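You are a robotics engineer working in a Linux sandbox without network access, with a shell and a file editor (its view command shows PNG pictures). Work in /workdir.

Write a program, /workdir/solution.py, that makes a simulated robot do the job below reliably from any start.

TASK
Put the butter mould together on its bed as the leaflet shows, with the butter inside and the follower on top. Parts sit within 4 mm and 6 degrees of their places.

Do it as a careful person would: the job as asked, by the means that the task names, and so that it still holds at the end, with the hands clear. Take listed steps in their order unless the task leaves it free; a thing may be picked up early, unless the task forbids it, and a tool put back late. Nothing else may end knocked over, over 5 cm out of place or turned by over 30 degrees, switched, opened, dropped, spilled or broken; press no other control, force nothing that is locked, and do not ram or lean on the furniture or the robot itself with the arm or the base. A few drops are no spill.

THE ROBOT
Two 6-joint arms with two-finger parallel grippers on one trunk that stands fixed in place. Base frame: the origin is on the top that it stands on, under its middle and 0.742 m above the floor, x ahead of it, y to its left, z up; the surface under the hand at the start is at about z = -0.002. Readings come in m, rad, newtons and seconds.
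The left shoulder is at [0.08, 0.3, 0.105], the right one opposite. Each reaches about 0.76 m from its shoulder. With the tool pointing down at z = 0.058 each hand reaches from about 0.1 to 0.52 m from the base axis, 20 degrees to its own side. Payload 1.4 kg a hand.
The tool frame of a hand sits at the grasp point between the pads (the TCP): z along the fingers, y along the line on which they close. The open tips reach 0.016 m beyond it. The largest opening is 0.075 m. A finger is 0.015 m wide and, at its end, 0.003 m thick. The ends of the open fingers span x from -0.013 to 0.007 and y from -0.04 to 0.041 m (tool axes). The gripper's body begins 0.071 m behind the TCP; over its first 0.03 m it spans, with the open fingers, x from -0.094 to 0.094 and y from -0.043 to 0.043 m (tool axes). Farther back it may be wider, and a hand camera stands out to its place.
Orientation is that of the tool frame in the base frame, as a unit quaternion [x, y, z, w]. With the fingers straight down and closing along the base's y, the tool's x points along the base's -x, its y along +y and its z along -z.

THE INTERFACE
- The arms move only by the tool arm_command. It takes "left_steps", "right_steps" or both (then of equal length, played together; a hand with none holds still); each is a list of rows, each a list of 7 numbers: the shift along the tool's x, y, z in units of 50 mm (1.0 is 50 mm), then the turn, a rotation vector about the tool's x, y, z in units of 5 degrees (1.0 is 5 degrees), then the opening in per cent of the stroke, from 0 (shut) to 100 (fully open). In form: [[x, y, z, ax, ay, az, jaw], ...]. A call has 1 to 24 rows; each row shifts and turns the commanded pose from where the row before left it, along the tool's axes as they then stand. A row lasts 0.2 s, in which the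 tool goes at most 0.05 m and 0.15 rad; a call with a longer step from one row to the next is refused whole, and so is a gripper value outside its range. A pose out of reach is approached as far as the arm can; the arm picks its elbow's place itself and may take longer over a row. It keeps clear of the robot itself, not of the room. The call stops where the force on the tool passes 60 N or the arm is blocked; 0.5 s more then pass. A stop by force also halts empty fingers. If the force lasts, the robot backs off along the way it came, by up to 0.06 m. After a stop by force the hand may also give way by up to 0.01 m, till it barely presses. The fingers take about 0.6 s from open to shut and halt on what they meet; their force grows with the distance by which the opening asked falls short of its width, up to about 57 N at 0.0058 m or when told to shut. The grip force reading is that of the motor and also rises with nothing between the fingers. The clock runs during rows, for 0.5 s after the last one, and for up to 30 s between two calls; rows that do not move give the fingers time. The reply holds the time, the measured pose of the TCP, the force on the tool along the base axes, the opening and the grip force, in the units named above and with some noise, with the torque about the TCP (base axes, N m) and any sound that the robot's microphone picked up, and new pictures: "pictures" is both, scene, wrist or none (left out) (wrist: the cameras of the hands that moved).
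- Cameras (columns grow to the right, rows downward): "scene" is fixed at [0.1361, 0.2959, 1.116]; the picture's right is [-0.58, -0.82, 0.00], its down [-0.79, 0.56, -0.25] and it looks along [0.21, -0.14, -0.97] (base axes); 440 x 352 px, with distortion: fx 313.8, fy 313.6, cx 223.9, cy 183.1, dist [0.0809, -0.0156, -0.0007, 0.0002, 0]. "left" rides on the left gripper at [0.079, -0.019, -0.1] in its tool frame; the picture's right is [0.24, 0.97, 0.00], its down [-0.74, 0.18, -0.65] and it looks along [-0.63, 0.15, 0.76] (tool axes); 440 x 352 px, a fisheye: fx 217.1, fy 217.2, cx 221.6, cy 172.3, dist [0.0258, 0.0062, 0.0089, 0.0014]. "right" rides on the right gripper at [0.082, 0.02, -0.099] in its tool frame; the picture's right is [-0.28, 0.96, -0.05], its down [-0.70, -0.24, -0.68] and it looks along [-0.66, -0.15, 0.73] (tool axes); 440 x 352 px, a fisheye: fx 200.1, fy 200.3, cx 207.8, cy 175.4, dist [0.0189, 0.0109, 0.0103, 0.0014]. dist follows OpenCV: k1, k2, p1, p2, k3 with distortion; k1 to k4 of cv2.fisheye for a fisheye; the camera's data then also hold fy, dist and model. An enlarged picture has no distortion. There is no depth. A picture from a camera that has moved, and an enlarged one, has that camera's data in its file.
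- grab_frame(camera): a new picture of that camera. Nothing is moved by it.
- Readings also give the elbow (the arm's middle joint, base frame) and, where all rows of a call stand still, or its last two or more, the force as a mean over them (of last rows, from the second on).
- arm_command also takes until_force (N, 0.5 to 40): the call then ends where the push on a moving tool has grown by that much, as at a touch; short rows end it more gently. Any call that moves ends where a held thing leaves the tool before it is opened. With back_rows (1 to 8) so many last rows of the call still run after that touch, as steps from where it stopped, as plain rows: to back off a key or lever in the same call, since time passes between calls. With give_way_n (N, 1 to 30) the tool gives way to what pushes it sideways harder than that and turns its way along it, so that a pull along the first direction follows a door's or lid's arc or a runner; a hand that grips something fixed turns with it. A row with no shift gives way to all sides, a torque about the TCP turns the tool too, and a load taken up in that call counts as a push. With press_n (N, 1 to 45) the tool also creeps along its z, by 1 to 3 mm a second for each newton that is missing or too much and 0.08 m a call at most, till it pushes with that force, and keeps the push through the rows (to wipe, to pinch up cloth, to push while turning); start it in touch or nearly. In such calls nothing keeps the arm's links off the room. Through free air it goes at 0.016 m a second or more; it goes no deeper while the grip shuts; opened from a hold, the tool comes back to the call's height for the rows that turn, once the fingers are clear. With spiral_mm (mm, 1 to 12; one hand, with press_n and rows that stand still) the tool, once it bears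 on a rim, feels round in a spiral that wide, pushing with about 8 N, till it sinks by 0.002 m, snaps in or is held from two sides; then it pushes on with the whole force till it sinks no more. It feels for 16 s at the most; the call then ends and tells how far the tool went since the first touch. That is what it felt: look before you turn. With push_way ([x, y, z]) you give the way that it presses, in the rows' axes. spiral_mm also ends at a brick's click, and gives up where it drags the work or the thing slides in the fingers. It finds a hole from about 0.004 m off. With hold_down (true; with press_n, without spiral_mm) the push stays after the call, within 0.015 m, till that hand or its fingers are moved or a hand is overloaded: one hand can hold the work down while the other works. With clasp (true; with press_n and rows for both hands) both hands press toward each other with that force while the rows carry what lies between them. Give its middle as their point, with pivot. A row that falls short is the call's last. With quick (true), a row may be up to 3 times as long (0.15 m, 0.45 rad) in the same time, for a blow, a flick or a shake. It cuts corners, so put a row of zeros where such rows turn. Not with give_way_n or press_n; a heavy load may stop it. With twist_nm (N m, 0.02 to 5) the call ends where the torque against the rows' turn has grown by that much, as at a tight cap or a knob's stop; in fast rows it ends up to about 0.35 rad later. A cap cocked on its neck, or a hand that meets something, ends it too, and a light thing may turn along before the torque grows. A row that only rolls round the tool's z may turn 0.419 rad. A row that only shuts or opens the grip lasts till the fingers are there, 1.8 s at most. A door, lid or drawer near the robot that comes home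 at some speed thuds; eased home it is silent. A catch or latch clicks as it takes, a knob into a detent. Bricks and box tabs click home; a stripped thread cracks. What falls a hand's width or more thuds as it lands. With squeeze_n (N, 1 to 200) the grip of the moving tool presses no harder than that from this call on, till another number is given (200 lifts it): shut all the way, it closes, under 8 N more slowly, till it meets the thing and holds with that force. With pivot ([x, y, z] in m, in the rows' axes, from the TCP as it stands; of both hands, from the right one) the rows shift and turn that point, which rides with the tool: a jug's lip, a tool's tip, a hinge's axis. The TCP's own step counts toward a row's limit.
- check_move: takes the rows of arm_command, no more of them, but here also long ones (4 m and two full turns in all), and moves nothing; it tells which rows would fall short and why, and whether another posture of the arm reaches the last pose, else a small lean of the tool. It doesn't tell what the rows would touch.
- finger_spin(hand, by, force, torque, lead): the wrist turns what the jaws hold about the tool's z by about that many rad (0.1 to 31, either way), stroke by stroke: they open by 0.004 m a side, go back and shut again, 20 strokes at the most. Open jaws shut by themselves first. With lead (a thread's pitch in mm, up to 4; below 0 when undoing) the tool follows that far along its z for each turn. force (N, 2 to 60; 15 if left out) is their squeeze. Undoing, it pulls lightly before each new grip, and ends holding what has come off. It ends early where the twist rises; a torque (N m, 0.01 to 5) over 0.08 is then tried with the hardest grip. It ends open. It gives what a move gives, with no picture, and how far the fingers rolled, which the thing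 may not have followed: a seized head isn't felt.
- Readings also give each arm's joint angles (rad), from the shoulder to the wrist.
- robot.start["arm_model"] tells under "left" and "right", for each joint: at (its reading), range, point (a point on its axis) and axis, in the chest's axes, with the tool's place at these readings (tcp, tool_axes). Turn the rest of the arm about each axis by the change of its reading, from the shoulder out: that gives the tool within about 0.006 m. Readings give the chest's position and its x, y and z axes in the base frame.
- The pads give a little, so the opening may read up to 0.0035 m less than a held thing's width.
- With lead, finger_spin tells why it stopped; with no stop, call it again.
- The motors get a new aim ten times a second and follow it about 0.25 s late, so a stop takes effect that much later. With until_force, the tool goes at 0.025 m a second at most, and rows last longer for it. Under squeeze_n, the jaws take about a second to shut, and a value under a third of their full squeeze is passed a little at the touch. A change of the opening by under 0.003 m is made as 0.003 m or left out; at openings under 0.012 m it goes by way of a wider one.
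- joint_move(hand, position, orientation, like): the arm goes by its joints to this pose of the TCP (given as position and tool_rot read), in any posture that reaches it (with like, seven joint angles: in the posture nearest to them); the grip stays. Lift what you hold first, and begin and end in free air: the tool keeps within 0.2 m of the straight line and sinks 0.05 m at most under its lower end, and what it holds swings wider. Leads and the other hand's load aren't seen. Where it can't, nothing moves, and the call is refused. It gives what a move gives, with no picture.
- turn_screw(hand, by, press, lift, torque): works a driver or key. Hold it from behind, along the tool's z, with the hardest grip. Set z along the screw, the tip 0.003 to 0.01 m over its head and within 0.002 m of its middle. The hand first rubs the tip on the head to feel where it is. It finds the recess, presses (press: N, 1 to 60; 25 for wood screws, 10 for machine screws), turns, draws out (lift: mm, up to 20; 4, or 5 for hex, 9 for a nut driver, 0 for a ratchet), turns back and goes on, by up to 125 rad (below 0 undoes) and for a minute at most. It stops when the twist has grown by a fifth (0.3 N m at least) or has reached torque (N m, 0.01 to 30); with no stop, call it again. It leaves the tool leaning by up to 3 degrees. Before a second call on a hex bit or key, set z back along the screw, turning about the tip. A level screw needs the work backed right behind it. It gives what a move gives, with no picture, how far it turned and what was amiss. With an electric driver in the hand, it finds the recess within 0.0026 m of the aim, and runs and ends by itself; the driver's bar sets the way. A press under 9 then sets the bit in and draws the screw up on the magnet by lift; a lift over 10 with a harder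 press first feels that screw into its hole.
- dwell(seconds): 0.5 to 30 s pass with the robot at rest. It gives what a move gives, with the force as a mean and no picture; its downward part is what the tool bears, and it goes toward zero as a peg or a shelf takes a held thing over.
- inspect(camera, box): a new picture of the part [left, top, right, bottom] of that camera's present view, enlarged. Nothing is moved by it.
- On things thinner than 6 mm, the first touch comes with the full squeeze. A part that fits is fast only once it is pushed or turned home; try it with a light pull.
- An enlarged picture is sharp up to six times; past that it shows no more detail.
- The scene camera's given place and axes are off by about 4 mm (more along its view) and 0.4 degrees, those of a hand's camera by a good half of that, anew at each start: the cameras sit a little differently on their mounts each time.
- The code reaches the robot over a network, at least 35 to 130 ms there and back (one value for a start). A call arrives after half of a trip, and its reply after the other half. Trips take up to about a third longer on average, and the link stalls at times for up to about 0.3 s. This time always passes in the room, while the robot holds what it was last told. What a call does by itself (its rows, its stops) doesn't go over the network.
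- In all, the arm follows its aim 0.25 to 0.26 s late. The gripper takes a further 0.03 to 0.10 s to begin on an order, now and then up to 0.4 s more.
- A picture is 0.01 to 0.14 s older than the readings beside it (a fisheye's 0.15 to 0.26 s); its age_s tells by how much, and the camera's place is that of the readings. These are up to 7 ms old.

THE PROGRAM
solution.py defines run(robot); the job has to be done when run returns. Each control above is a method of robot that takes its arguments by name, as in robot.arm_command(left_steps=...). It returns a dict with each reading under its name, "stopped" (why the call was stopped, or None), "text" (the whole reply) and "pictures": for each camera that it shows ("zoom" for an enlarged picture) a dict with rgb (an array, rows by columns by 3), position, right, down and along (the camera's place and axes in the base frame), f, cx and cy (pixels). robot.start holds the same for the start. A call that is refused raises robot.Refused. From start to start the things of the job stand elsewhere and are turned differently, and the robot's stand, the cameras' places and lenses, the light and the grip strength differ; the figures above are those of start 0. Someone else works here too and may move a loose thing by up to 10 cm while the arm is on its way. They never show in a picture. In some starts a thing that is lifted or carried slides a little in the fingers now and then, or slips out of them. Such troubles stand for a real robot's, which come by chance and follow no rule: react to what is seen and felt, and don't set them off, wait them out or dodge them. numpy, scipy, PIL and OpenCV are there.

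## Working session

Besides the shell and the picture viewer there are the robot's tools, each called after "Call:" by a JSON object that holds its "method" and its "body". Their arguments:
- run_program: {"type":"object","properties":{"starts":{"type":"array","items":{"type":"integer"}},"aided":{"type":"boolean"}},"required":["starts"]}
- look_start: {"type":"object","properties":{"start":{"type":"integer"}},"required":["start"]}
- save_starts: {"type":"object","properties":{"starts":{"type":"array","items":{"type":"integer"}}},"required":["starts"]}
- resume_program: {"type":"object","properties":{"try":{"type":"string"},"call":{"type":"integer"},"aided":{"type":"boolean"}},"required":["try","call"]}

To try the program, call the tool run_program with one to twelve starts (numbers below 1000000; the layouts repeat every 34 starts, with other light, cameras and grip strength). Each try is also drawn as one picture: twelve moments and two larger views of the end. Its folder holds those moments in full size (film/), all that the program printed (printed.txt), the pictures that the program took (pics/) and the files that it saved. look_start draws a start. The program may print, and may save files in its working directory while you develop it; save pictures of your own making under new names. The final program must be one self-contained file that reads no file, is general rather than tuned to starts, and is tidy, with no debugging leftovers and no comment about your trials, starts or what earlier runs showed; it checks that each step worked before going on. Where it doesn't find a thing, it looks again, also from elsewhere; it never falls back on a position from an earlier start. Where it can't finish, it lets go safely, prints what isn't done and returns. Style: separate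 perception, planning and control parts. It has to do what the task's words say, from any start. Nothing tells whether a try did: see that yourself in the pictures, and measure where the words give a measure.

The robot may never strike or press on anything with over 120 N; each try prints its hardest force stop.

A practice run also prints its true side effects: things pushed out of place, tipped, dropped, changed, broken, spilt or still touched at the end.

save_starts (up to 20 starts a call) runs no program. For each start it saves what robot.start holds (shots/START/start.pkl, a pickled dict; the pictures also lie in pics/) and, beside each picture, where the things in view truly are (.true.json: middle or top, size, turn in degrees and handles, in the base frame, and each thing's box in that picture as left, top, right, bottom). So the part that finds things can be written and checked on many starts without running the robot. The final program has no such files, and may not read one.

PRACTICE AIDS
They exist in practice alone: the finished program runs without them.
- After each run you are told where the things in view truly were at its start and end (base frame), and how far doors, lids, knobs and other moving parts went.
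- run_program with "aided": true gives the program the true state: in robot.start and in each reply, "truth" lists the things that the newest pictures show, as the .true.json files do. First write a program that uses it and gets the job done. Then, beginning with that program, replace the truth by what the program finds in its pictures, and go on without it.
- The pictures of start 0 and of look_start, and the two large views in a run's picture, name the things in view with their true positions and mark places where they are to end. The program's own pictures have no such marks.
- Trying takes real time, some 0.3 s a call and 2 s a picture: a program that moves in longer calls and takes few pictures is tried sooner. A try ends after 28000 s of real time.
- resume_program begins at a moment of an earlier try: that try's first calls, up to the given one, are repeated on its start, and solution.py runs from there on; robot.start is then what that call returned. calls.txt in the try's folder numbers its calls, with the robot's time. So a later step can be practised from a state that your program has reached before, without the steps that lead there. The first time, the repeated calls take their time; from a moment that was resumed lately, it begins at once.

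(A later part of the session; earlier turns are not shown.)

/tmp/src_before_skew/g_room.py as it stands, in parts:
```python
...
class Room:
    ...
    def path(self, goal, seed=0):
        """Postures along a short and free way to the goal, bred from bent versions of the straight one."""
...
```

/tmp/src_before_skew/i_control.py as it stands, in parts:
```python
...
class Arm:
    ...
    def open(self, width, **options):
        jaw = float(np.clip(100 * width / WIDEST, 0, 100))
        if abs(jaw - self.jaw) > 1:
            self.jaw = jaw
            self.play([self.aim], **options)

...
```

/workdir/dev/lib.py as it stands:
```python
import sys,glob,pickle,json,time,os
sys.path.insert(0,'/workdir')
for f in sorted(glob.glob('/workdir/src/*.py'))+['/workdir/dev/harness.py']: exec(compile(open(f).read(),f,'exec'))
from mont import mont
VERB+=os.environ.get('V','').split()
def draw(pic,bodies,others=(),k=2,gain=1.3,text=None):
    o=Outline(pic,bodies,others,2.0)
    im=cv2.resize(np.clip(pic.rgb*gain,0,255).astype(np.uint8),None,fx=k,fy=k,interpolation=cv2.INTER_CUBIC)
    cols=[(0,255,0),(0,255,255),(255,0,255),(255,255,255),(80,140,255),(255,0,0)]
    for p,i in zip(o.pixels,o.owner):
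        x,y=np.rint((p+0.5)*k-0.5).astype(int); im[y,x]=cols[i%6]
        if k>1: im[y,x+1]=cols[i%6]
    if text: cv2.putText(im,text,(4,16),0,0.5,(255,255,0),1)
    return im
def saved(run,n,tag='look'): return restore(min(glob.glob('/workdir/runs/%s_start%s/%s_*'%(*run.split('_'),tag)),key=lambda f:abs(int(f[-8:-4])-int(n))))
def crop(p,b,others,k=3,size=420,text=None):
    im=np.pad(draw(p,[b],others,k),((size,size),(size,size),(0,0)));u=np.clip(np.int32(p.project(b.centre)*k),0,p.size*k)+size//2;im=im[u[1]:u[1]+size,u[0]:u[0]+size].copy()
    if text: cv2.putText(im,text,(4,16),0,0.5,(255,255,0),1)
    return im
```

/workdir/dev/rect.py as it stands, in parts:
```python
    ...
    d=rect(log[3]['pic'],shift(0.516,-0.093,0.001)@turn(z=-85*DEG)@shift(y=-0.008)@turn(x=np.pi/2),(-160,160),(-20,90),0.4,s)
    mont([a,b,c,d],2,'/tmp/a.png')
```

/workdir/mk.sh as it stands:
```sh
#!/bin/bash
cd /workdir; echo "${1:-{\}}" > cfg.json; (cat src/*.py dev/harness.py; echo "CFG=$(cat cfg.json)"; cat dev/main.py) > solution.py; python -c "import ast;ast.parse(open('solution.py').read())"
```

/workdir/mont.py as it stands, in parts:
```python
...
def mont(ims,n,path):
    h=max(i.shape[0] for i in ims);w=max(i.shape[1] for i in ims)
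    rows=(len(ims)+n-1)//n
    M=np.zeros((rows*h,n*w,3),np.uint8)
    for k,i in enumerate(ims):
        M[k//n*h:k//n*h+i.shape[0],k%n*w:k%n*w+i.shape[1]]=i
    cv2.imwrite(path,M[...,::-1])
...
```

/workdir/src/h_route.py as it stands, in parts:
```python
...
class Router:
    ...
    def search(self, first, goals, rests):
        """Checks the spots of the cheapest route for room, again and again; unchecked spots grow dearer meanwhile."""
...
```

Call:
{"method": "run_program", "body": {"starts": [668,669,670,671,672,673,674,675,676,677]}}

```text
start 668: the program ran to its end; ended at 2509 s after 2259 calls; force stops 0; side effects: none; picture: runs/083_start668/film.png
truly, at the start (base frame, m): long mould side middle [0.512, 0.133, 0.032], turned -124.0 degrees; short mould end middle [0.492, 0.21, 0.028], turned 59.0 degrees; tie bar middle [0.178, 0.351, 0.007], turned 146.0 degrees; brass pin middle [0.256, -0.032, 0.002], turned 163.0 degrees; long mould side middle [0.552, 0.107, 0.032], turned -124.0 degrees; short mould end middle [0.433, 0.123, 0.028], turned 56.0 degrees; tie bar middle [0.135, -0.017, 0.007], turned 121.0 degrees; brass pin middle [0.394, 0.009, 0.002], turned -103.0 degrees; butter pat middle [0.596, 0.427, 0.026], turned 90.0 degrees; knobbed follower middle [0.494, 0.523, 0.021], turned -141.0 degrees; buttermilk jug middle [0.337, -0.412, 0.101], turned 29.0 degrees
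truly, at the end (base frame, m): long mould side middle [0.159, -0.157, 0.027], turned -10.0 degrees; short mould end middle [0.466, 0.384, 0.001], turned -39.0 degrees; tie bar middle [0.239, -0.16, 0.036], turned -11.0 degrees; brass pin middle [0.098, -0.062, 0.024], turned 132.0 degrees; long mould side middle [0.164, -0.132, 0.027], turned 165.0 degrees; short mould end middle [0.367, 0.19, 0.023], turned -30.0 degrees; tie bar middle [0.087, -0.114, 0.036], turned -11.0 degrees; brass pin middle [0.249, -0.108, 0.024], turned 159.0 degrees; butter pat middle [0.373, -0.041, 0.018], turned -78.0 degrees; knobbed follower middle [0.494, 0.523, 0.021], turned -141.0 degrees; buttermilk jug middle [0.337, -0.412, 0.101], turned 29.0 degrees; pin holder middle [0.187, 0.161, 0.011], turned -162.0 degrees; marble slab middle [0.578, 0.364, 0.0], turned -140.0 degrees; board holder middle [0.507, 0.136, 0.004], turned -124.0 degrees
Stopped: the side does not go in.
Not in place: side, end, bar, pin, butter, follower.

start 669: the program ran to its end; ended at 1185 s after 1159 calls; force stops 0; side effects: none; picture: runs/083_start669/film.png
truly, at the start (base frame, m): 
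truly, at the end (base frame, m): 
The mould is put together.

start 670: the program ran to its end; ended at 316 s after 274 calls; force stops 0; side effects: bm side0 is still touched; picture: runs/083_start670/film.png
truly, at the start (base frame, m): long mould side middle [0.572, -0.258, 0.035], turned -83.0 degrees; short mould end middle [0.508, -0.214, 0.031], turned 97.0 degrees; tie bar middle [0.184, -0.17, 0.011], turned 97.0 degrees; brass pin middle [0.172, -0.424, 0.006], turned -161.0 degrees; long mould side middle [0.618, -0.252, 0.035], turned -83.0 degrees; short mould end middle [0.521, -0.316, 0.031], turned 97.0 degrees; tie bar middle [0.527, -0.521, 0.011], turned 142.0 degrees; brass pin middle [0.38, -0.422, 0.006], turned 30.0 degrees; butter pat middle [0.381, 0.151, 0.021], turned 60.0 degrees; knobbed follower middle [0.151, -0.056, 0.024], turned -119.0 degrees; pin holder middle [0.293, -0.434, 0.015], turned -79.0 degrees; butter mould leaflet middle [0.589, 0.181, 0.136], turned -87.0 degrees; marble slab middle [0.365, 0.01, 0.004], turned -96.0 degrees
truly, at the end (base frame, m): long mould side middle [0.161, 0.149, 0.111], turned -51.0 degrees; short mould end middle [0.509, -0.214, 0.031], turned 97.0 degrees; tie bar middle [0.184, -0.17, 0.011], turned 97.0 degrees; brass pin middle [0.172, -0.424, 0.006], turned -161.0 degrees; long mould side middle [0.619, -0.252, 0.035], turned -83.0 degrees; short mould end middle [0.522, -0.316, 0.031], turned 97.0 degrees; tie bar middle [0.527, -0.521, 0.011], turned 142.0 degrees; brass pin middle [0.38, -0.422, 0.006], turned 30.0 degrees; butter pat middle [0.398, 0.184, 0.021], turned 51.0 degrees; knobbed follower middle [0.151, -0.056, 0.024], turned -119.0 degrees;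 marble slab middle [0.336, 0.008, 0.004], turned -77.0 degrees; butter mould leaflet middle [0.589, 0.181, 0.136], turned -87.0 degrees
Stopped: the side is not where it was.
Not in place: side, end, bar, pin, butter, follower.

start 671: the program ran to its end; ended at 1047 s after 884 calls; force stops 0; side effects: none; picture: runs/083_start671/film.png
truly, at the start (base frame, m): long mould side middle [0.456, 0.035, 0.035], turned -116.0 degrees; short mould end middle [0.426, 0.108, 0.031], turned 64.0 degrees; tie bar middle [0.283, -0.215, 0.01], turned 168.0 degrees; brass pin middle [0.265, -0.015, 0.005], turned 18.0 degrees; long mould side middle [0.499, 0.015, 0.035], turned -116.0 degrees; short mould end middle [0.38, 0.013, 0.031], turned 62.0 degrees; tie bar middle [0.182, -0.117, 0.01], turned 98.0 degrees; brass pin middle [0.104, 0.043, 0.005], turned 63.0 degrees; butter pat middle [0.499, 0.297, 0.028], turned -18.0 degrees; knobbed follower middle [0.247, 0.438, 0.024], turned 114.0 degrees; marble slab middle [0.452, 0.282, 0.002], turned -121.0 degrees; buttermilk jug middle [0.345, -0.509, 0.103], turned 119.0 degrees; board holder middle [0.451, 0.038, 0.007], turned -116.0 degrees; butter mould leaflet middle [0.778, 0.26, 0.128], turned -115.0 degrees; pin holder middle [0.165, 0.009, 0.014], turned -152.0 degrees
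truly, at the end (base frame, m): long mould side middle [0.245, 0.178, 0.043], turned -123.0 degrees; short mould end middle [0.244, 0.112, 0.047], turned 147.0 degrees; tie bar middle [0.316, 0.225, 0.052], turned -123.0 degrees; brass pin middle [0.277, 0.064, 0.039], turned 158.0 degrees; long mould side middle [0.304, 0.14, 0.043], turned 57.0 degrees; short mould end middle [0.305, 0.206, 0.047], turned 147.0 degrees; tie bar middle [0.232, 0.093, 0.052], turned -123.0 degrees; brass pin middle [0.361, 0.196, 0.039], turned -134.0 degrees; knobbed follower middle [0.274, 0.159, 0.089], turned 57.0 degrees; buttermilk jug middle [0.345, -0.509, 0.103], turned 119.0 degrees; marble slab middle [0.452, 0.282, 0.002], turned -121.0 degrees; pin holder middle [0.165, 0.009, 0.014], turned -152.0 degrees; board holder middle [0.451, 0.038, 0.007], turned -116.0 degrees
The mould is put together.

start 672: the program ran to its end; ended at 1059 s after 917 calls; force stops 0; side effects: none; picture: runs/083_start672/film.png
truly, at the start (base frame, m): long mould side middle [0.477, 0.156, 0.04], turned -121.0 degrees; short mould end middle [0.452, 0.239, 0.035], turned 58.0 degrees; tie bar middle [0.266, 0.053, 0.012], turned 44.0 degrees; brass pin middle [0.154, 0.336, 0.007], turned -85.0 degrees; long mould side middle [0.522, 0.128, 0.04], turned -122.0 degrees; short mould end middle [0.391, 0.14, 0.035], turned 58.0 degrees; tie bar middle [0.2, -0.08, 0.012], turned 146.0 degrees; brass pin middle [0.043, 0.128, 0.007], turned -95.0 degrees; butter pat middle [0.565, 0.35, 0.03], turned 67.0 degrees; knobbed follower middle [0.313, 0.481, 0.027], turned 166.0 degrees; buttermilk jug middle [0.257, -0.461, 0.105], turned 120.0 degrees; pin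 holder middle [0.135, 0.14, 0.016], turned -90.0 degrees; board holder middle [0.472, 0.159, 0.009], turned -122.0 degrees; marble slab middle [0.589, 0.415, 0.004], turned -175.0 degrees
truly, at the end (base frame, m): long mould side middle [0.283, 0.285, 0.049], turned -128.0 degrees; short mould end middle [0.35, 0.309, 0.053], turned -38.0 degrees; tie bar middle [0.26, 0.193, 0.059], turned -128.0 degrees; brass pin middle [0.413, 0.293, 0.044], turned 176.0 degrees; long mould side middle [0.344, 0.236, 0.049], turned 52.0 degrees; short mould end middle [0.276, 0.212, 0.053], turned -39.0 degrees; tie bar middle [0.367, 0.33, 0.059], turned -128.0 degrees; brass pin middle [0.307, 0.157, 0.044], turned -154.0 degrees; knobbed follower middle [0.315, 0.261, 0.099], turned 52.0 degrees; buttermilk jug middle [0.257, -0.461, 0.105], turned 120.0 degrees; marble slab middle [0.589, 0.415, 0.004], turned -175.0 degrees; board holder middle [0.471, 0.158, 0.009], turned -122.0 degrees; pin holder middle [0.135, 0.14, 0.016], turned -90.0 degrees
The mould is put together.

start 673: the program ran to its end; ended at 934 s after 915 calls; force stops 0; side effects: none; picture: runs/083_start673/film.png
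truly, at the start (base frame, m): long mould side middle [0.49, -0.025, 0.039], turned -146.0 degrees; short mould end middle [0.501, 0.063, 0.035], turned 34.0 degrees; tie bar middle [0.263, -0.062, 0.011], turned 45.0 degrees; brass pin middle [0.346, -0.168, 0.006], turned 128.0 degrees; long mould side middle [0.52, -0.069, 0.039], turned -146.0 degrees; short mould end middle [0.403, -0.003, 0.035], turned 34.0 degrees; tie bar middle [0.026, -0.104, 0.011], turned -31.0 degrees; brass pin middle [0.13, 0.16, 0.006], turned 108.0 degrees; butter pat middle [0.575, 0.182, 0.03], turned -19.0 degrees; knobbed follower middle [0.286, 0.316, 0.027], turned 111.0 degrees; marble slab middle [0.588, 0.208, 0.002], turned -123.0 degrees; buttermilk jug middle [0.151, -0.475, 0.103], turned 108.0 degrees; board holder middle [0.486, -0.02, 0.008], turned -146.0 degrees; pin holder middle [0.111, 0.066, 0.016], turned -116.0 degrees
truly, at the end (base frame, m): long mould side middle [0.31, 0.177, 0.049], turned -136.0 degrees; short mould end middle [0.293, 0.104, 0.053], turned -47.0 degrees; tie bar middle [0.273, 0.087, 0.058], turned -136.0 degrees; brass pin middle [0.442, 0.167, 0.043], turned -87.0 degrees; long mould side middle [0.364, 0.119, 0.049], turned 44.0 degrees; short mould end middle [0.383, 0.191, 0.053], turned -47.0 degrees; tie bar middle [0.401, 0.209, 0.058], turned -136.0 degrees; brass pin middle [0.314, 0.043, 0.043], turned 93.0 degrees; butter pat middle [0.338, 0.15, 0.047], turned 44.0 degrees; knobbed follower middle [0.338, 0.15, 0.1], turned 44.0 degrees; buttermilk jug middle [0.151, -0.475, 0.103], turned 108.0 degrees; board holder middle [0.486, -0.02, 0.008], turned -146.0 degrees
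The mould is put together.

start 674: the program ran to its end; ended at 898 s after 861 calls; force stops 0; side effects: none; picture: runs/083_start674/film.png
truly, at the start (base frame, m): long mould side middle [0.448, 0.009, 0.027], turned -147.0 degrees; short mould end middle [0.46, 0.086, 0.023], turned 33.0 degrees; tie bar middle [0.153, -0.051, 0.003], turned 14.0 degrees; brass pin middle [0.254, -0.086, -0.002], turned 119.0 degrees; long mould side middle [0.473, -0.03, 0.027], turned -147.0 degrees; short mould end middle [0.373, 0.03, 0.023], turned 33.0 degrees; tie bar middle [0.512, -0.18, 0.003], turned 160.0 degrees; butter pat middle [0.287, 0.305, 0.013], turned -160.0 degrees; knobbed follower middle [0.523, 0.295, 0.016], turned 48.0 degrees; marble slab middle [0.612, 0.228, -0.004], turned -134.0 degrees; board holder middle [0.445, 0.014, 0.0], turned -147.0 degrees; pin holder middle [0.183, 0.073, 0.012], turned -117.0 degrees; buttermilk jug middle [0.133, -0.479, 0.097], turned 69.0 degrees
truly, at the end (base frame, m): long mould side middle [0.355, 0.182, 0.036], turned -148.0 degrees; short mould end middle [0.327, 0.123, 0.039], turned -59.0 degrees; tie bar middle [0.308, 0.111, 0.044], turned -149.0 degrees; brass pin middle [0.466, 0.149, 0.031], turned -90.0 degrees; long mould side middle [0.391, 0.123, 0.036], turned 32.0 degrees; short mould end middle [0.419, 0.182, 0.039], turned -59.0 degrees; tie bar middle [0.438, 0.194, 0.044], turned -148.0 degrees; brass pin middle [0.335, 0.067, 0.031], turned -45.0 degrees; butter pat middle [0.371, 0.152, 0.034], turned -146.0 degrees; knobbed follower middle [0.371, 0.152, 0.08], turned 33.0 degrees; buttermilk jug middle [0.133, -0.479, 0.097], turned 69.0 degrees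; board holder middle [0.445, 0.014, 0.0], turned -147.0 degrees; pin holder middle [0.183, 0.073, 0.012], turned -117.0 degrees
The mould is put together.

start 675: the program ran to its end; ended at 897 s after 842 calls; force stops 0; side effects: none; picture: runs/083_start675/film.png
truly, at the start (base frame, m): long mould side middle [0.399, -0.127, 0.028], turned -168.0 degrees; short mould end middle [0.436, -0.06, 0.024], turned 12.0 degrees; tie bar middle [0.404, -0.267, 0.004], turned -57.0 degrees; brass pin middle [0.158, -0.002, -0.001], turned 150.0 degrees; long mould side middle [0.408, -0.172, 0.028], turned -168.0 degrees; short mould end middle [0.336, -0.082, 0.024], turned 12.0 degrees; tie bar middle [0.137, -0.219, 0.004], turned -166.0 degrees; brass pin middle [0.226, -0.062, -0.001], turned -95.0 degrees; butter pat middle [0.505, 0.257, 0.014], turned -80.0 degrees; knobbed follower middle [0.341, 0.184, 0.017], turned -172.0 degrees; board holder middle [0.397, -0.122, 0.001], turned -168.0 degrees; marble slab middle [0.588, 0.058, -0.003], turned 148.0 degrees; pin holder middle [0.066, 0.097, 0.013], turned -141.0 degrees; butter mould leaflet middle [0.802, -0.186, 0.129], turned -163.0 degrees
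truly, at the end (base frame, m): long mould side middle [0.337, 0.086, 0.036], turned -169.0 degrees; short mould end middle [0.396, 0.063, 0.04], turned 102.0 degrees; tie bar middle [0.27, 0.037, 0.045], turned -169.0 degrees; brass pin middle [0.279, -0.014, 0.032], turned 102.0 degrees; long mould side middle [0.351, 0.018, 0.036], turned 11.0 degrees; short mould end middle [0.291, 0.041, 0.04], turned 102.0 degrees; tie bar middle [0.419, 0.067, 0.045], turned -168.0 degrees; brass pin middle [0.429, 0.016, 0.032], turned -170.0 degrees; knobbed follower middle [0.344, 0.053, 0.081], turned -168.0 degrees; board holder middle [0.397, -0.122, 0.001], turned -168.0 degrees
The mould is put together.

start 676: the program ran to its end; ended at 2276 s after 2014 calls; force stops 0; side effects: none; picture: runs/083_start676/film.png
truly, at the start (base frame, m): long mould side middle [0.292, -0.208, 0.038], turned 171.0 degrees; short mould end middle [0.36, -0.152, 0.033], turned -9.0 degrees; tie bar middle [0.223, 0.159, 0.01], turned -51.0 degrees; brass pin middle [0.429, 0.146, 0.005], turned -87.0 degrees; long mould side middle [0.284, -0.26, 0.038], turned 171.0 degrees; short mould end middle [0.245, -0.134, 0.033], turned -9.0 degrees; tie bar middle [0.064, -0.107, 0.01], turned 178.0 degrees; brass pin middle [0.384, 0.115, 0.029], turned 133.0 degrees; butter pat middle [0.629, -0.17, 0.028], turned 78.0 degrees; knobbed follower middle [0.504, 0.053, 0.026], turned 90.0 degrees; board holder middle [0.293, -0.202, 0.007], turned 171.0 degrees; marble slab middle [0.557, -0.116, 0.002], turned 126.0 degrees; butter mould leaflet middle [0.644, -0.364, 0.133], turned 161.0 degrees; pin holder middle [0.118, 0.025, 0.045], turned -39.0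 degrees
truly, at the end (base frame, m): long mould side middle [0.325, 0.02, 0.047], turned 172.0 degrees; short mould end middle [0.259, -0.009, 0.051], turned 81.0 degrees; tie bar middle [0.234, -0.004, 0.057], turned 172.0 degrees; brass pin middle [0.398, -0.088, 0.042], turned -177.0 degrees; long mould side middle [0.314, -0.057, 0.047], turned -8.0 degrees; short mould end middle [0.381, -0.027, 0.051], turned 81.0 degrees; tie bar middle [0.405, -0.029, 0.057], turned 172.0 degrees; brass pin middle [0.226, -0.062, 0.042], turned 100.0 degrees; butter pat middle [0.323, -0.014, 0.044], turned 171.0 degrees; knobbed follower middle [0.319, -0.019, 0.096], turned 171.0 degrees; board holder middle [0.293, -0.202, 0.007], turned 171.0 degrees; marble slab middle [0.551, -0.117, 0.002], turned 127.0 degrees; butter mould leaflet middle [0.644, -0.364, 0.133], turned 161.0 degrees; pin holder middle [0.118, 0.025, 0.045], turned -39.0 degrees
The mould is put together.

start 677: the program ran to its end; ended at 1125 s after 1132 calls; force stops 0; side effects: none; picture: runs/083_start677/film.png
truly, at the start (base frame, m): long mould side middle [0.508, 0.051, 0.032], turned -154.0 degrees; short mould end middle [0.53, 0.128, 0.028], turned 26.0 degrees; tie bar middle [0.265, 0.024, 0.007], turned -143.0 degrees; brass pin middle [0.427, 0.381, 0.002], turned 102.0 degrees; long mould side middle [0.529, 0.007, 0.032], turned -154.0 degrees; short mould end middle [0.434, 0.082, 0.028], turned 26.0 degrees; tie bar middle [0.14, -0.047, 0.007], turned -125.0 degrees; brass pin middle [0.216, 0.293, 0.002], turned 147.0 degrees; butter pat middle [0.354, 0.496, 0.018], turned -50.0 degrees; knobbed follower middle [0.649, 0.319, 0.029],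 turned 85.0 degrees; marble slab middle [0.601, 0.277, -0.001], turned -107.0 degrees; buttermilk jug middle [0.171, -0.421, 0.1], turned 46.0 degrees; board holder middle [0.506, 0.056, 0.004], turned -154.0 degrees; pin holder middle [0.172, 0.128, 0.011], turned -146.0 degrees
truly, at the end (base frame, m): long mould side middle [0.338, 0.224, 0.041], turned -140.0 degrees; short mould end middle [0.318, 0.161, 0.045], turned -50.0 degrees; tie bar middle [0.423, 0.247, 0.05], turned -141.0 degrees; brass pin middle [0.335, 0.104, 0.036], turned -166.0 degrees; long mould side middle [0.385, 0.17, 0.041], turned 40.0 degrees; short mould end middle [0.405, 0.233, 0.045], turned -49.0 degrees; tie bar middle [0.3, 0.146, 0.05], turned -140.0 degrees; brass pin middle [0.458, 0.206, 0.036], turned 40.0 degrees; knobbed follower middle [0.362, 0.198, 0.087], turned 41.0 degrees; buttermilk jug middle [0.171, -0.421, 0.1], turned 46.0 degrees; pin holder middle [0.172, 0.128, 0.011], turned -146.0 degrees; board holder middle [0.506, 0.056, 0.004], turned -154.0 degrees; marble slab middle [0.601, 0.277, -0.001], turned -107.0 degrees
The mould is put together.
```

View /workdir/runs/083_start668/film.png

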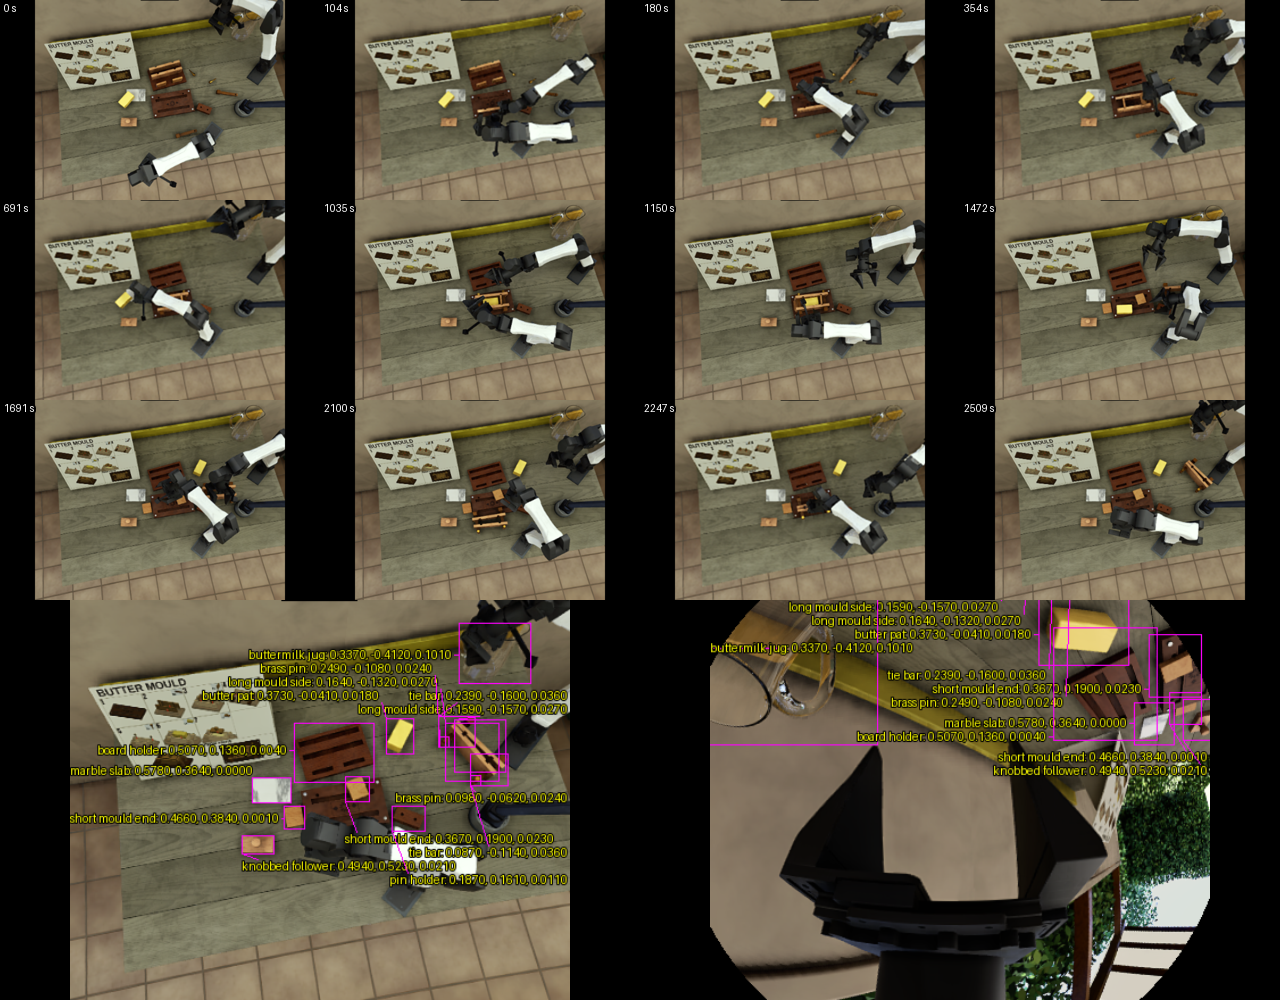

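View /workdir/runs/083_start670/film.png

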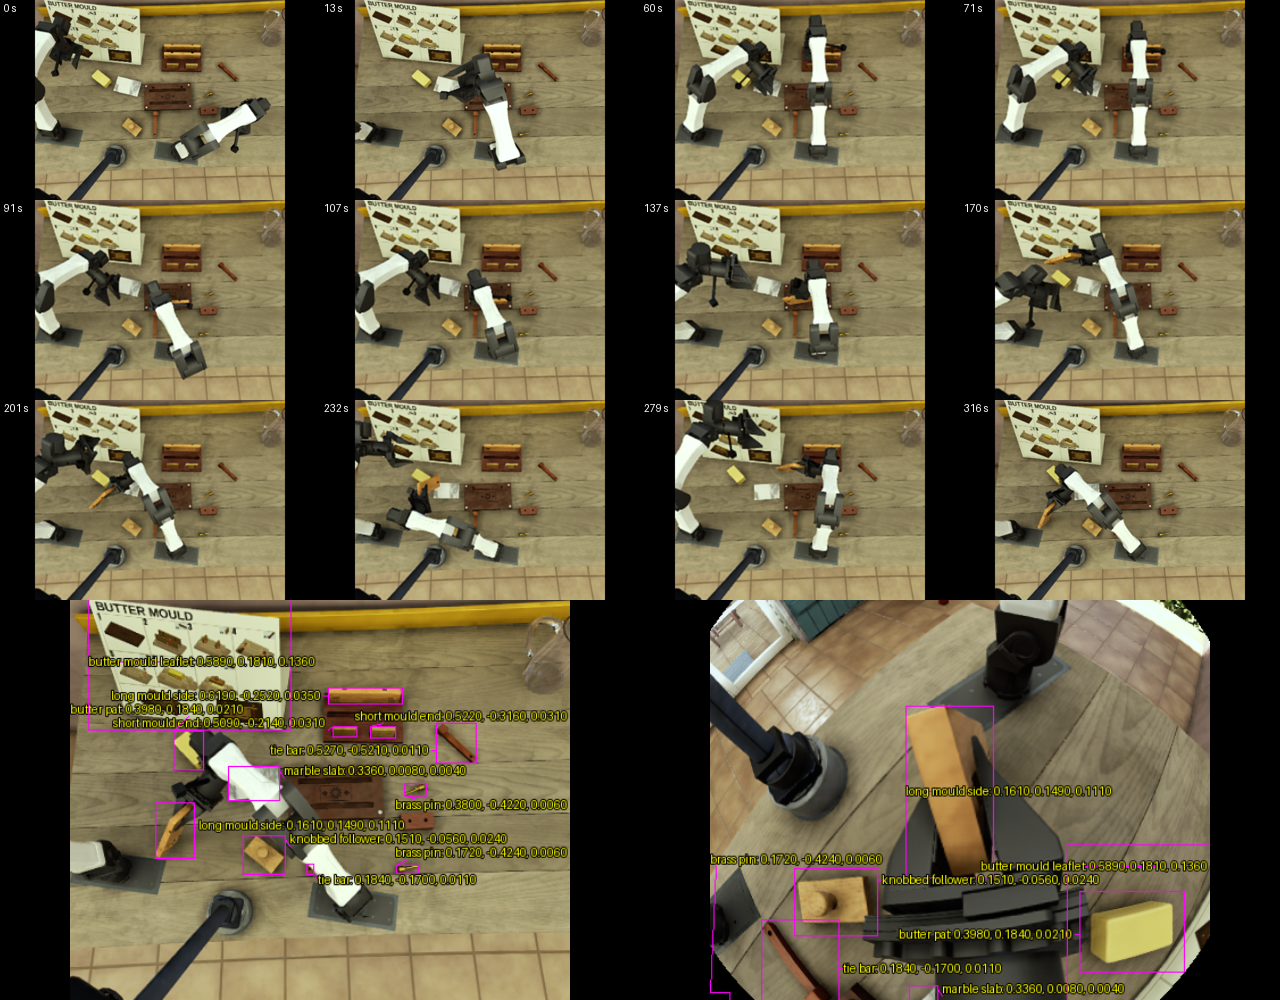

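```bash
cd /workdir; cat dev/replay.py; ls runs/083_start670 runs/083_start670/pics | head -40; ls runs/083_start668/pics | wc -l; head -c 1500 runs/083_start670/pics/$(ls runs/083_start670/pics | grep json | sed -n 10p)
```

```text
# replay.py RUN.. : re-measure saved looks in order with a fresh calibration
exec(open('/workdir/dev/lib.py').read())
EV=[]
def debug(tag,*a): EV.append((tag,a))
for run in sys.argv[1:]:
    d='/workdir/runs/%s_start%s/'%tuple(run.split('_'));fs=sorted(glob.glob(d+'look_*')+glob.glob(d+'survey_*'),key=lambda f:f[-8:-4])[:int(os.environ.get('N',40))]
    S1=restore([f for f in fs if 'look_' in f][0])[0];C={h:Calibration(l.kin) for h,l in S1.cameras.limbs.items()};out={h:[] for h in C};t=time.time()
    for f in fs:
        o=restore(f);S=o[0]
        for h,l in S.cameras.limbs.items(): l.calibration=C[h]
        for p in (o[1] if 'survey_' in f else o[4][:1]):
            if not isinstance(p.mover,Stance): continue
            EV.clear();m=p.mover;m.expect();e=m.local;P=m.doubt
            ok=S1.register(p) if 'survey_' in f else S.measure(*o[1:])
            tw=twist_between(e,m.local);aim=[a for g,a in EV if g=='aim']
            out[m.limb.hand].append('%s%s%.0f/%.0f%s%s'%('S'*('survey_' in f),'' if ok else 'x',norm(tw[:3])/MM,tw@np.linalg.solve(P,tw),'[B%s %.2f>%.2f]'%(f[-7:-4],aim[0][1][0],aim[0][0][0]) if aim and len(aim[0])>1 else '',''.join('[W%d/%d %.0f]'%a for g,a in EV if g=='WEED')))
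    print(run,'%.0fs'%(time.time()-t))
    for h in out: print(' ',h,*out[h])
runs/083_start670:
calls.txt
film
film.png
pics
printed.txt
solution.py

runs/083_start670/pics:
000_left.json
000_left.png
000_right.json
000_right.png
000_scene.json
000_scene.png
003_zoom.json
003_zoom.png
007_zoom.json
007_zoom.png
008_scene.json
008_scene.png
009_zoom.json
009_zoom.png
010_zoom.json
010_zoom.png
011_zoom.json
011_zoom.png
012_zoom.json
012_zoom.png
013_zoom.json
013_zoom.png
014_zoom.json
014_zoom.png
015_zoom.json
015_zoom.png
016_zoom.json
016_zoom.png
017_zoom.json
017_zoom.png
018_right.json
2348
{"position": [0.0168, -0.2282, 1.1441], "right": [0.1435, -0.9897, 0.0], "down": [-0.9526, -0.1381, -0.2709], "along": [0.2681, 0.0389, -0.9626], "f": 1159.9, "cx": 314.8, "cy": 496.9, "age_s": 0.023}
```

```bash
cd /workdir && for s in 669 671 672 673 674 675 677; do ls runs/083_start$s/pics | head -n -60 | sed "s#^#runs/083_start$s/pics/#" | xargs rm -f; done
cat > dev/seq.py <<'EOF'
# seq.py RUN from to [pattern] [cols] : montage of the program's own pictures
import sys,glob,cv2,re,numpy as np
sys.path.insert(0,'/workdir');from mont import mont
d='/workdir/runs/%s_start%s/'%tuple(sys.argv[1].split('_'));a,b=map(int,sys.argv[2:4]);pat=(sys.argv[4:] or ['left|right'])[0]
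T={int(l.split()[0]):l.split()[1] for l in open(d+'calls.txt') if l.split()[0].isdigit()}
fs=sorted((int(f.split('/')[-1].split('_')[0]),f) for f in glob.glob(d+'pics/*.png') if re.search(pat,f.split('/')[-1]));ims=[]
cols=int((sys.argv[5:] or [5])[0]);w=1500//cols
for n,f in fs:
    if a<=n<=b:
        im=cv2.resize(cv2.imread(f)[...,::-1],(w,w*4//5),interpolation=cv2.INTER_AREA).copy();cv2.putText(im,'%s %s'%(f.split('/')[-1][:-4],T.get(n)),(4,16),0,.55,(255,0,255),2);ims.append(im)
print(len(ims));mont(ims[:30],cols,(sys.argv[6:] or ['/tmp/a.png'])[0])
EOF
python dev/seq.py 083_670 45 200 right; awk '$2>880 && $2<1330 && $4=="grab_frame"{printf "%s:%s ",$1,$2}' runs/083_start668/calls.txt
```

```text
15
794:906.1 800:920.8 806:931.2 810:933.5 815:941.5 821:952.2 825:956.9 831:969.5 841:970.7 851:972.0 862:986.7 866:992.7 873:1005.0 877:1007.3 883:1016.9 890:1017.8 900:1019.0 909:1035.4 916:1036.3 923:1037.2 932:1053.2 941:1054.2 948:1055.1 956:1088.6 958:1094.3 966:1100.8 987:1126.9 992:1131.6 1002:1132.8 1012:1134.1 1021:1150.2 1031:1151.5 1041:1152.8 1052:1167.3 1062:1168.5 1072:1169.8 1083:1210.0 1088:1214.4 1104:1231.2 1109:1245.5 1124:1266.2 1131:1281.7 1148:1304.9 1155:1321.1 
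```

View /tmp/a.png

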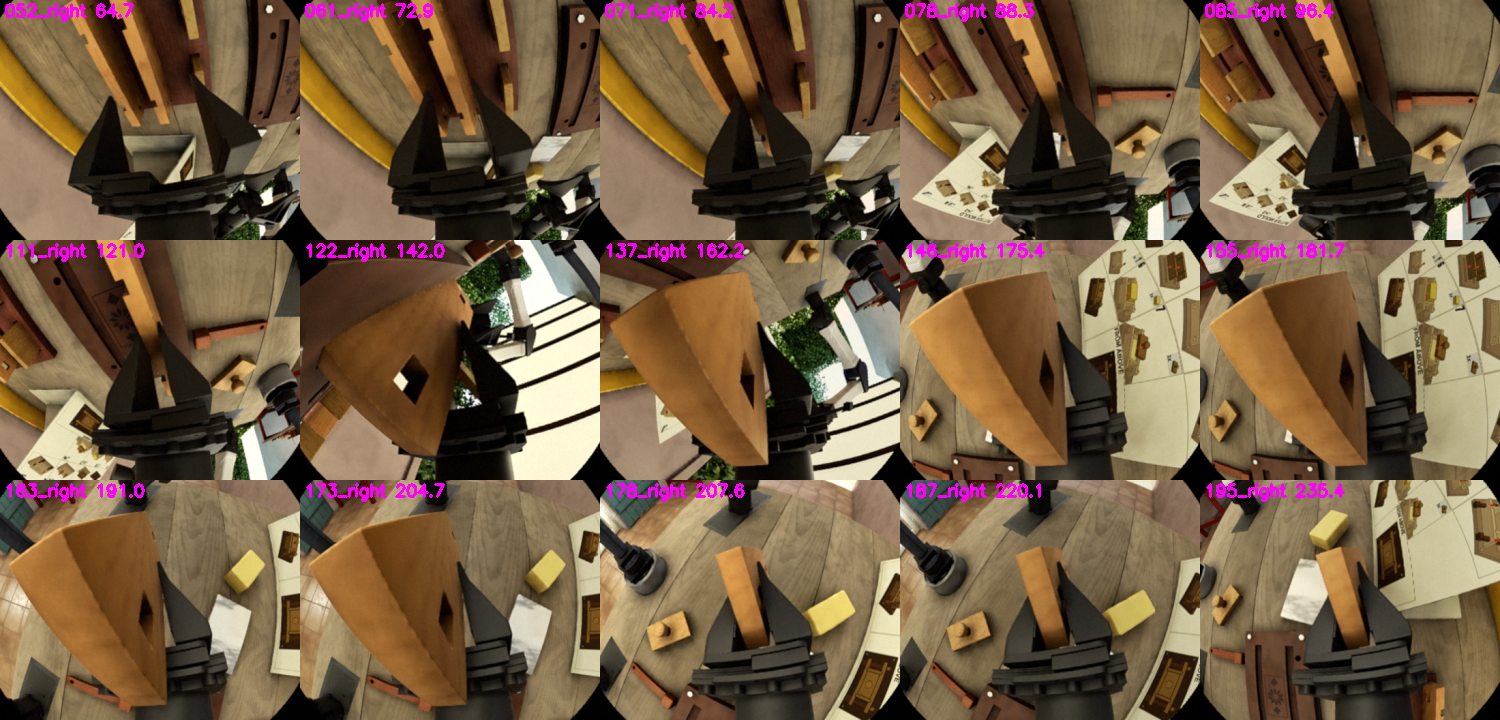

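```bash
cd /workdir && sed -n 550,590p src/f_scene.py; grep -n "def lose" -A14 src/f_scene.py;  grep -n "def marks" -A8 src/f_scene.py; grep -n "def search" -A42 src/d_vision.py; grep -n "    def " src/f_scene.py | cut -c1-100
```

```text
    def reconsider(self, body, pictures):
        """Tries the poses for which a thing is easily mistaken; True if one of them fits better.

        A bar that slides along its mortises looks much the same, and so does a pin that swings about its head.
        """
        first, fits = body.local, []
        if body.kind == "bar" and not body.parent and body.centre[2] > self.bed.local[2, 3] + 0.02:
            rivals, spreads = [first @ shift(x * MM) for x in range(-40, 41, 5) if x], (1.5, 0.7)
        elif body.kind == "pin" and not body.parent and lean(first) > 30 * DEG:
            flat, spreads = self.kit.rests("pin")[0][:3, :3], (4, (4, 4, 12))
            rivals = [pose(swing @ flat, first[:3, 3]) for swing in axis_turns(2, np.arange(0, 360, 30) * DEG)]
        else:
            return False
        for where in [first] + rivals:
            body.local = where
            fit = Fit(pictures, [body], self.bodies, {body: level_doubt(body, *spreads)})
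            support, count = fit.search().refine().support()
            fits.append((support * (count > 80), body.local) if fits
                        else (max(support + 0.05 * (body.kind == "bar"), 0.35), first))
            if fits[0][0] > 0.5:
                break
        body.local = max(fits, key=lambda option: option[0])[1]
        debug("reconsider", body.kind, [fit[0] for fit in fits], body.local is not first)
        return body.local is not first

    def face(self, side, pictures):
        """Gathers evidence of which way round a long side is; only its housings and mortises tell."""
        first, options, fits = side.local, [], []
        for flip in self.kit.flips("side"):
            side.local = first @ flip
            support, count = Fit(pictures, [side], self.bodies, {side: level_doubt(side, 1, 0.5)}).refine().support()
            options.append(side.local if options else first)
            fits.append((support, count))
        supports, counts = np.transpose(fits)
        votes = (0.7 * self.facings.get(side, np.array([20.0, 0, 0, 0]))
                 + (supports - 0.2) * counts * (supports.max() > 0.35))
        debug("face", votes)
        side.local, self.facings[side] = options[votes.argmax()], votes[np.arange(4) ^ votes.argmax()]
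402:    def lose(self, body):
403-        """Forgets where a thing is; it will be sought first round its last place."""
404-        debug("LOST", body.kind, body.world)
405-        self.bodies.remove(body)
406-        self.lost.append(body)
407-        self.interest += 5 * np.exp(-(norm(self.cells - body.centre[:2]) / 0.14) ** 2)
408-
409-    def blind_spots(self):
410-        """Points of the table on which something missing may lie, and weights that tell how likely that is."""
411-        points = np.pad(self.cells.reshape(-1, 2), ((0, 0), (0, 1)), constant_values=self.level + 0.008)
412-        weights = self.interest * (gaps_between(self.bodies + self.cameras.stand, points) > 0).reshape(self.bare.shape)
413-        weights = (weights ** 2 / (ndimage.uniform_filter(weights, 9) + 1e-9)).ravel()
414-        chosen, counts = np.unique(np.searchsorted(np.cumsum(weights), np.arange(0.5, 200) / 200 * weights.sum()),
415-                                   return_counts=True)
416-        return points[chosen], counts.astype(float)
281:    def marks(self):
282-        return [body for body in self.bodies if body.kind != "leaflet" and not isinstance(body.parent, Stance)]
283-
284-    @staticmethod
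285-    def trust(fit, mover):
286-        mover.doubt = fit.covariance(mover)
287-        if isinstance(mover, Stance):
288-            index = fit.frames.index(mover)
289-            mover.limb.calibration.learn(mover, fit.first[index], fit.priors[index])
144:    def search(self, reach):
145-        """The offsets and merits of the best edges within reach pixels across each edge point."""
146-        steps = np.arange(-reach - 3, reach + 4)
147-        track = self.pixels[:, None] + steps[:, None] * self.normals[:, None]
148-        strips = [self.picture.colours(track + k * self.along[:, None]) for k in (-1.5, 0, 1.5)]
149-        mean = sum(strips) / 3
150-        shiny = ((self.sides == BRASS).sum(0) == 1)[:, None, None]      # only warmth tells where brass ends
151-        level = np.where(shiny, mean, ndimage.uniform_filter1d(mean, 9, axis=1)) + 10
152-        rise, heed = np.gradient(mean, axis=1), np.where(shiny, (0, 1, 0), 1).astype(np.float32)
153-        across = (rise / level) @ TINT_AXES.T * heed
154-        inward = np.where(self.sides[1] == BRASS, 1, -1)[:, None, None]
155-        across = np.where(shiny, inward * ndimage.maximum_filter1d(inward * across, 5, axis=1), across)
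156-        slant = norm(((strips[2] - strips[0]) / 3 / level) @ TINT_AXES.T * heed)
157-        strength, sharp = norm(across), norm(rise @ TINT_AXES.T)
158-        merit = np.clip(strength - 0.006, 0, None) / (strength + 0.025)
159-        merit *= np.clip(1.3 - 1.5 * slant / (strength + 0.005), 0, 1) * self.picture.shows(track)
160-        change = TINTS[self.sides[1]] - TINTS[self.sides[0]]
161-        agree = (unit(across) * unit(change)[:, None]).sum(2)
162-        merit *= np.where(norm(change)[:, None] > 0.25, np.clip(0.6 + 0.7 * agree, 0.12, 1), 0.7)
163-        before, here, after = sharp[:, 2:-4], sharp[:, 3:-3], sharp[:, 4:-2]
164-        merit = merit[:, 3:-3] * ((here > before) & (here >= after))
165-        offset = steps[3:-3] + np.clip((after - before) / np.maximum(4 * here - 2 * (before + after), 1e-6), -1, 1)
166-        best = np.argsort(-merit, 1)[:, :min(self.PEAKS, reach)]
167-        return np.take_along_axis(offset, best, 1), np.take_along_axis(merit, best, 1)
168-
169-
170-def spread(shifts, turns):
171-    """The covariance of a pose from its standard deviations in mm and degrees."""
172-    return np.diag(np.concatenate([np.broadcast_to(shifts, 3) * MM, np.broadcast_to(turns, 3) * DEG]) ** 2)
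173-
174-
175-class Fit:
176-    """Moves free frames until the bodies' edges lie on the edges in the pictures.
177-
178-    free maps each frame to the covariance of its present pose. The unknowns are counted in
179-    standard deviations, so that this prior knowledge weighs in as a plain sum of squares.
180-    """
181-
182-    WEIGHT = 0.35
183-
184-    def __init__(self, pictures, bodies, others, free):
185-        self.pictures, self.bodies, self.others = pictures, list(bodies), others
186-        self.frames, self.priors = list(free), list(free.values())
--
240:    def search(self, tries=400):
241-        """Looks through all poses that the prior allows."""
242-        blur = max(self.gather(6.0) / 6, 1.5)
243-        states = np.random.default_rng(0).normal(size=(tries, len(self.state))) * np.linspace(0.2, 1.2, tries)[:, None]
244-        states = np.vstack([self.state, states[np.argsort(-self.scores(states, blur))[:24]]])
245-        while blur > 1.1:
246-            states = self.descend(states, blur, 3)
247-            blur *= 0.65
248-        self.adopt(states[np.argmax(self.scores(states, 1.3))])
249-        return self
250-
251-    def refine(self, blurs=(2.0, 1.0)):
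252-        for blur in blurs:
253-            self.gather(3.0, 5)
254-            self.adopt(self.descend(self.descend(self.state[None], blur, 4), 0.8 * blur, 4)[0])
255-        return self
256-
257-    def support(self, *bodies):
258-        """How well the edges of these bodies, or of all, were found (0 to 1), and how many points tell so."""
259-        merit = self.pulls(self.state[None], 1.0)[1].max(0)[0]
260-        if bodies:
261-            merit = merit[np.isin(self.owner, [self.bodies.index(body) for body in bodies])]
262-        return merit.sum() / max(len(merit), 1), len(merit)
263-
264-    def covariance(self, frame):
265-        rows = self.basis[6 * self.frames.index(frame):][:6]
266-        return rows @ np.linalg.inv(self.stiffness) @ rows.T
6:    def __init__(self, limb, read, opening):
18:    def expect(self):
28:    def __init__(self, hand, start):
35:    def reading(self, reply):
38:    def update(self, reply):
47:    def tool(self):
51:    def posture(self):
55:    def cargo(self):
59:    def take(self, part):
63:    def still_holds(self):
66:    def let_go(self):
71:    def reading_for(self, tool):
82:    def __init__(self, robot, limbs):
88:    def frame(self, name):
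91:    def solids(self, name):
95:    def lens(self, name):
100:    def whole(self, name):
103:    def part(self, name, low, high):
113:    def close_up(self, name, points):
118:    def close_ups(self, points):
128:    def mosaic(self, name, points, zoom=3):
150:    def measure_mount(self, name):
183:    def __init__(self, cameras):
192:    def of_kind(self, kind):
195:    def top_view(self, picture, centre=WORK_MIDDLE, radius=WORK_RADIUS):
198:    def is_bare(self, points):
202:    def sight_bed(self, picture):
215:    def find_bed(self, pictures):
224:        def placed(values):
227:        def scaled(picture, seen, scale):
230:        def misfit(values):
251:    def aim(self, picture, marks, guess=None):
269:    def register(self, picture, guess=None):
281:    def marks(self):
285:    def trust(fit, mover):
291:    def find_holder(self, pictures):
303:    def find_leaflet(self, pictures):
320:        def scores(guesses):
338:    def evidence(self, picture, group, doubt):
345:    def weigh(self, group, guesses, pictures):
380:    def seek(self, kind, clues):
402:    def lose(self, body):
409:    def blind_spots(self):
418:    def note(self, picture, bare):
427:    def missing(self):
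432:    def survey(self, pictures):
454:    def muster(self, place, pictures):
466:    def balance(self, picture):
475:    def locate(self, body, limb, doubt, site=None):
492:    def measure(self, body, limb, doubt, pictures):
530:    def buried(self, body):
536:    def follow(self, mark, pictures):
551:    def reconsider(self, body, pictures):
576:    def face(self, side, pictures):
```

```bash
cd /workdir && ./mk.sh '{"cap":125}'; sed -n 84,125p runs/083_start670/calls.txt | awk '{printf "%s:%s%s ",$1,$2,substr($4,1,1)}'; python dev/seq.py 083_670 85 125 'zoom|right' 4; python dev/seq.py 083_668 860 1090 'left|right|scene' 5 /tmp/b.png
```

```text
84:95.2a 85:96.4a 86:97.3a 87:98.5a 88:99.5a 89:100.5a 90:101.7a 91:102.7a 92:103.7a 93:105.1a 94:106.5a 95:107.5a 96:108.5a 97:109.5a 98:109.5g 99:109.6i 100:109.7i 101:109.8i 102:115.5a 103:116.5a 104:117.3a 105:118.2a 106:119.0a 107:120.6a 108:120.7g 109:120.8i 110:120.9i 111:121.0i 112:128.2a 113:128.3g 114:134.9a 115:136.6a 116:137.6a 117:138.4a 118:139.4a 119:140.2a 120:141.8a 121:141.9g 122:142.0i 123:142.1i 124:142.1i 125:150.3a 12
29
```

Call:
{"method": "run_program", "body": {"starts": [670]}}

```text
start 670: the program ran to its end; ended at 187 s after 145 calls; force stops 0; side effects: none; picture: runs/084_start670/film.png
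truly, at the start (base frame, m): long mould side middle [0.572, -0.258, 0.035], turned -83.0 degrees; short mould end middle [0.508, -0.214, 0.031], turned 97.0 degrees; tie bar middle [0.184, -0.17, 0.011], turned 97.0 degrees; brass pin middle [0.172, -0.424, 0.006], turned -161.0 degrees; long mould side middle [0.618, -0.252, 0.035], turned -83.0 degrees; short mould end middle [0.521, -0.316, 0.031], turned 97.0 degrees; tie bar middle [0.527, -0.521, 0.011], turned 142.0 degrees; brass pin middle [0.38, -0.422, 0.006], turned 30.0 degrees; butter pat middle [0.381, 0.151, 0.021], turned 60.0 degrees; knobbed follower middle [0.151, -0.056, 0.024], turned -119.0 degrees; pin holder middle [0.293, -0.434, 0.015], turned -79.0 degrees; butter mould leaflet middle [0.589, 0.181, 0.136], turned -87.0 degrees; marble slab middle [0.365, 0.01, 0.004], turned -96.0 degrees
truly, at the end (base frame, m): long mould side middle [0.363, -0.195, 0.028], turned -55.0 degrees; short mould end middle [0.51, -0.214, 0.031], turned 98.0 degrees; tie bar middle [0.184, -0.17, 0.011], turned 97.0 degrees; brass pin middle [0.172, -0.424, 0.006], turned -161.0 degrees; long mould side middle [0.62, -0.251, 0.035], turned -83.0 degrees; short mould end middle [0.523, -0.316, 0.031], turned 97.0 degrees; tie bar middle [0.527, -0.521, 0.011], turned 142.0 degrees; brass pin middle [0.38, -0.422, 0.006], turned 30.0 degrees; butter pat middle [0.381, 0.151, 0.021], turned 60.0 degrees; knobbed follower middle [0.151, -0.056, 0.024], turned -119.0 degrees; pin holder middle [0.293, -0.434, 0.015], turned -79.0 degrees; board holder middle [0.569, -0.258, 0.008], turned -82.0 degrees; marble slab middle [0.365, 0.01, 0.004], turned -96.0 degrees; butter mould leaflet middle [0.589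, 0.181, 0.136], turned -87.0 degrees
Not in place: side, end, bar, pin, butter, follower.
```

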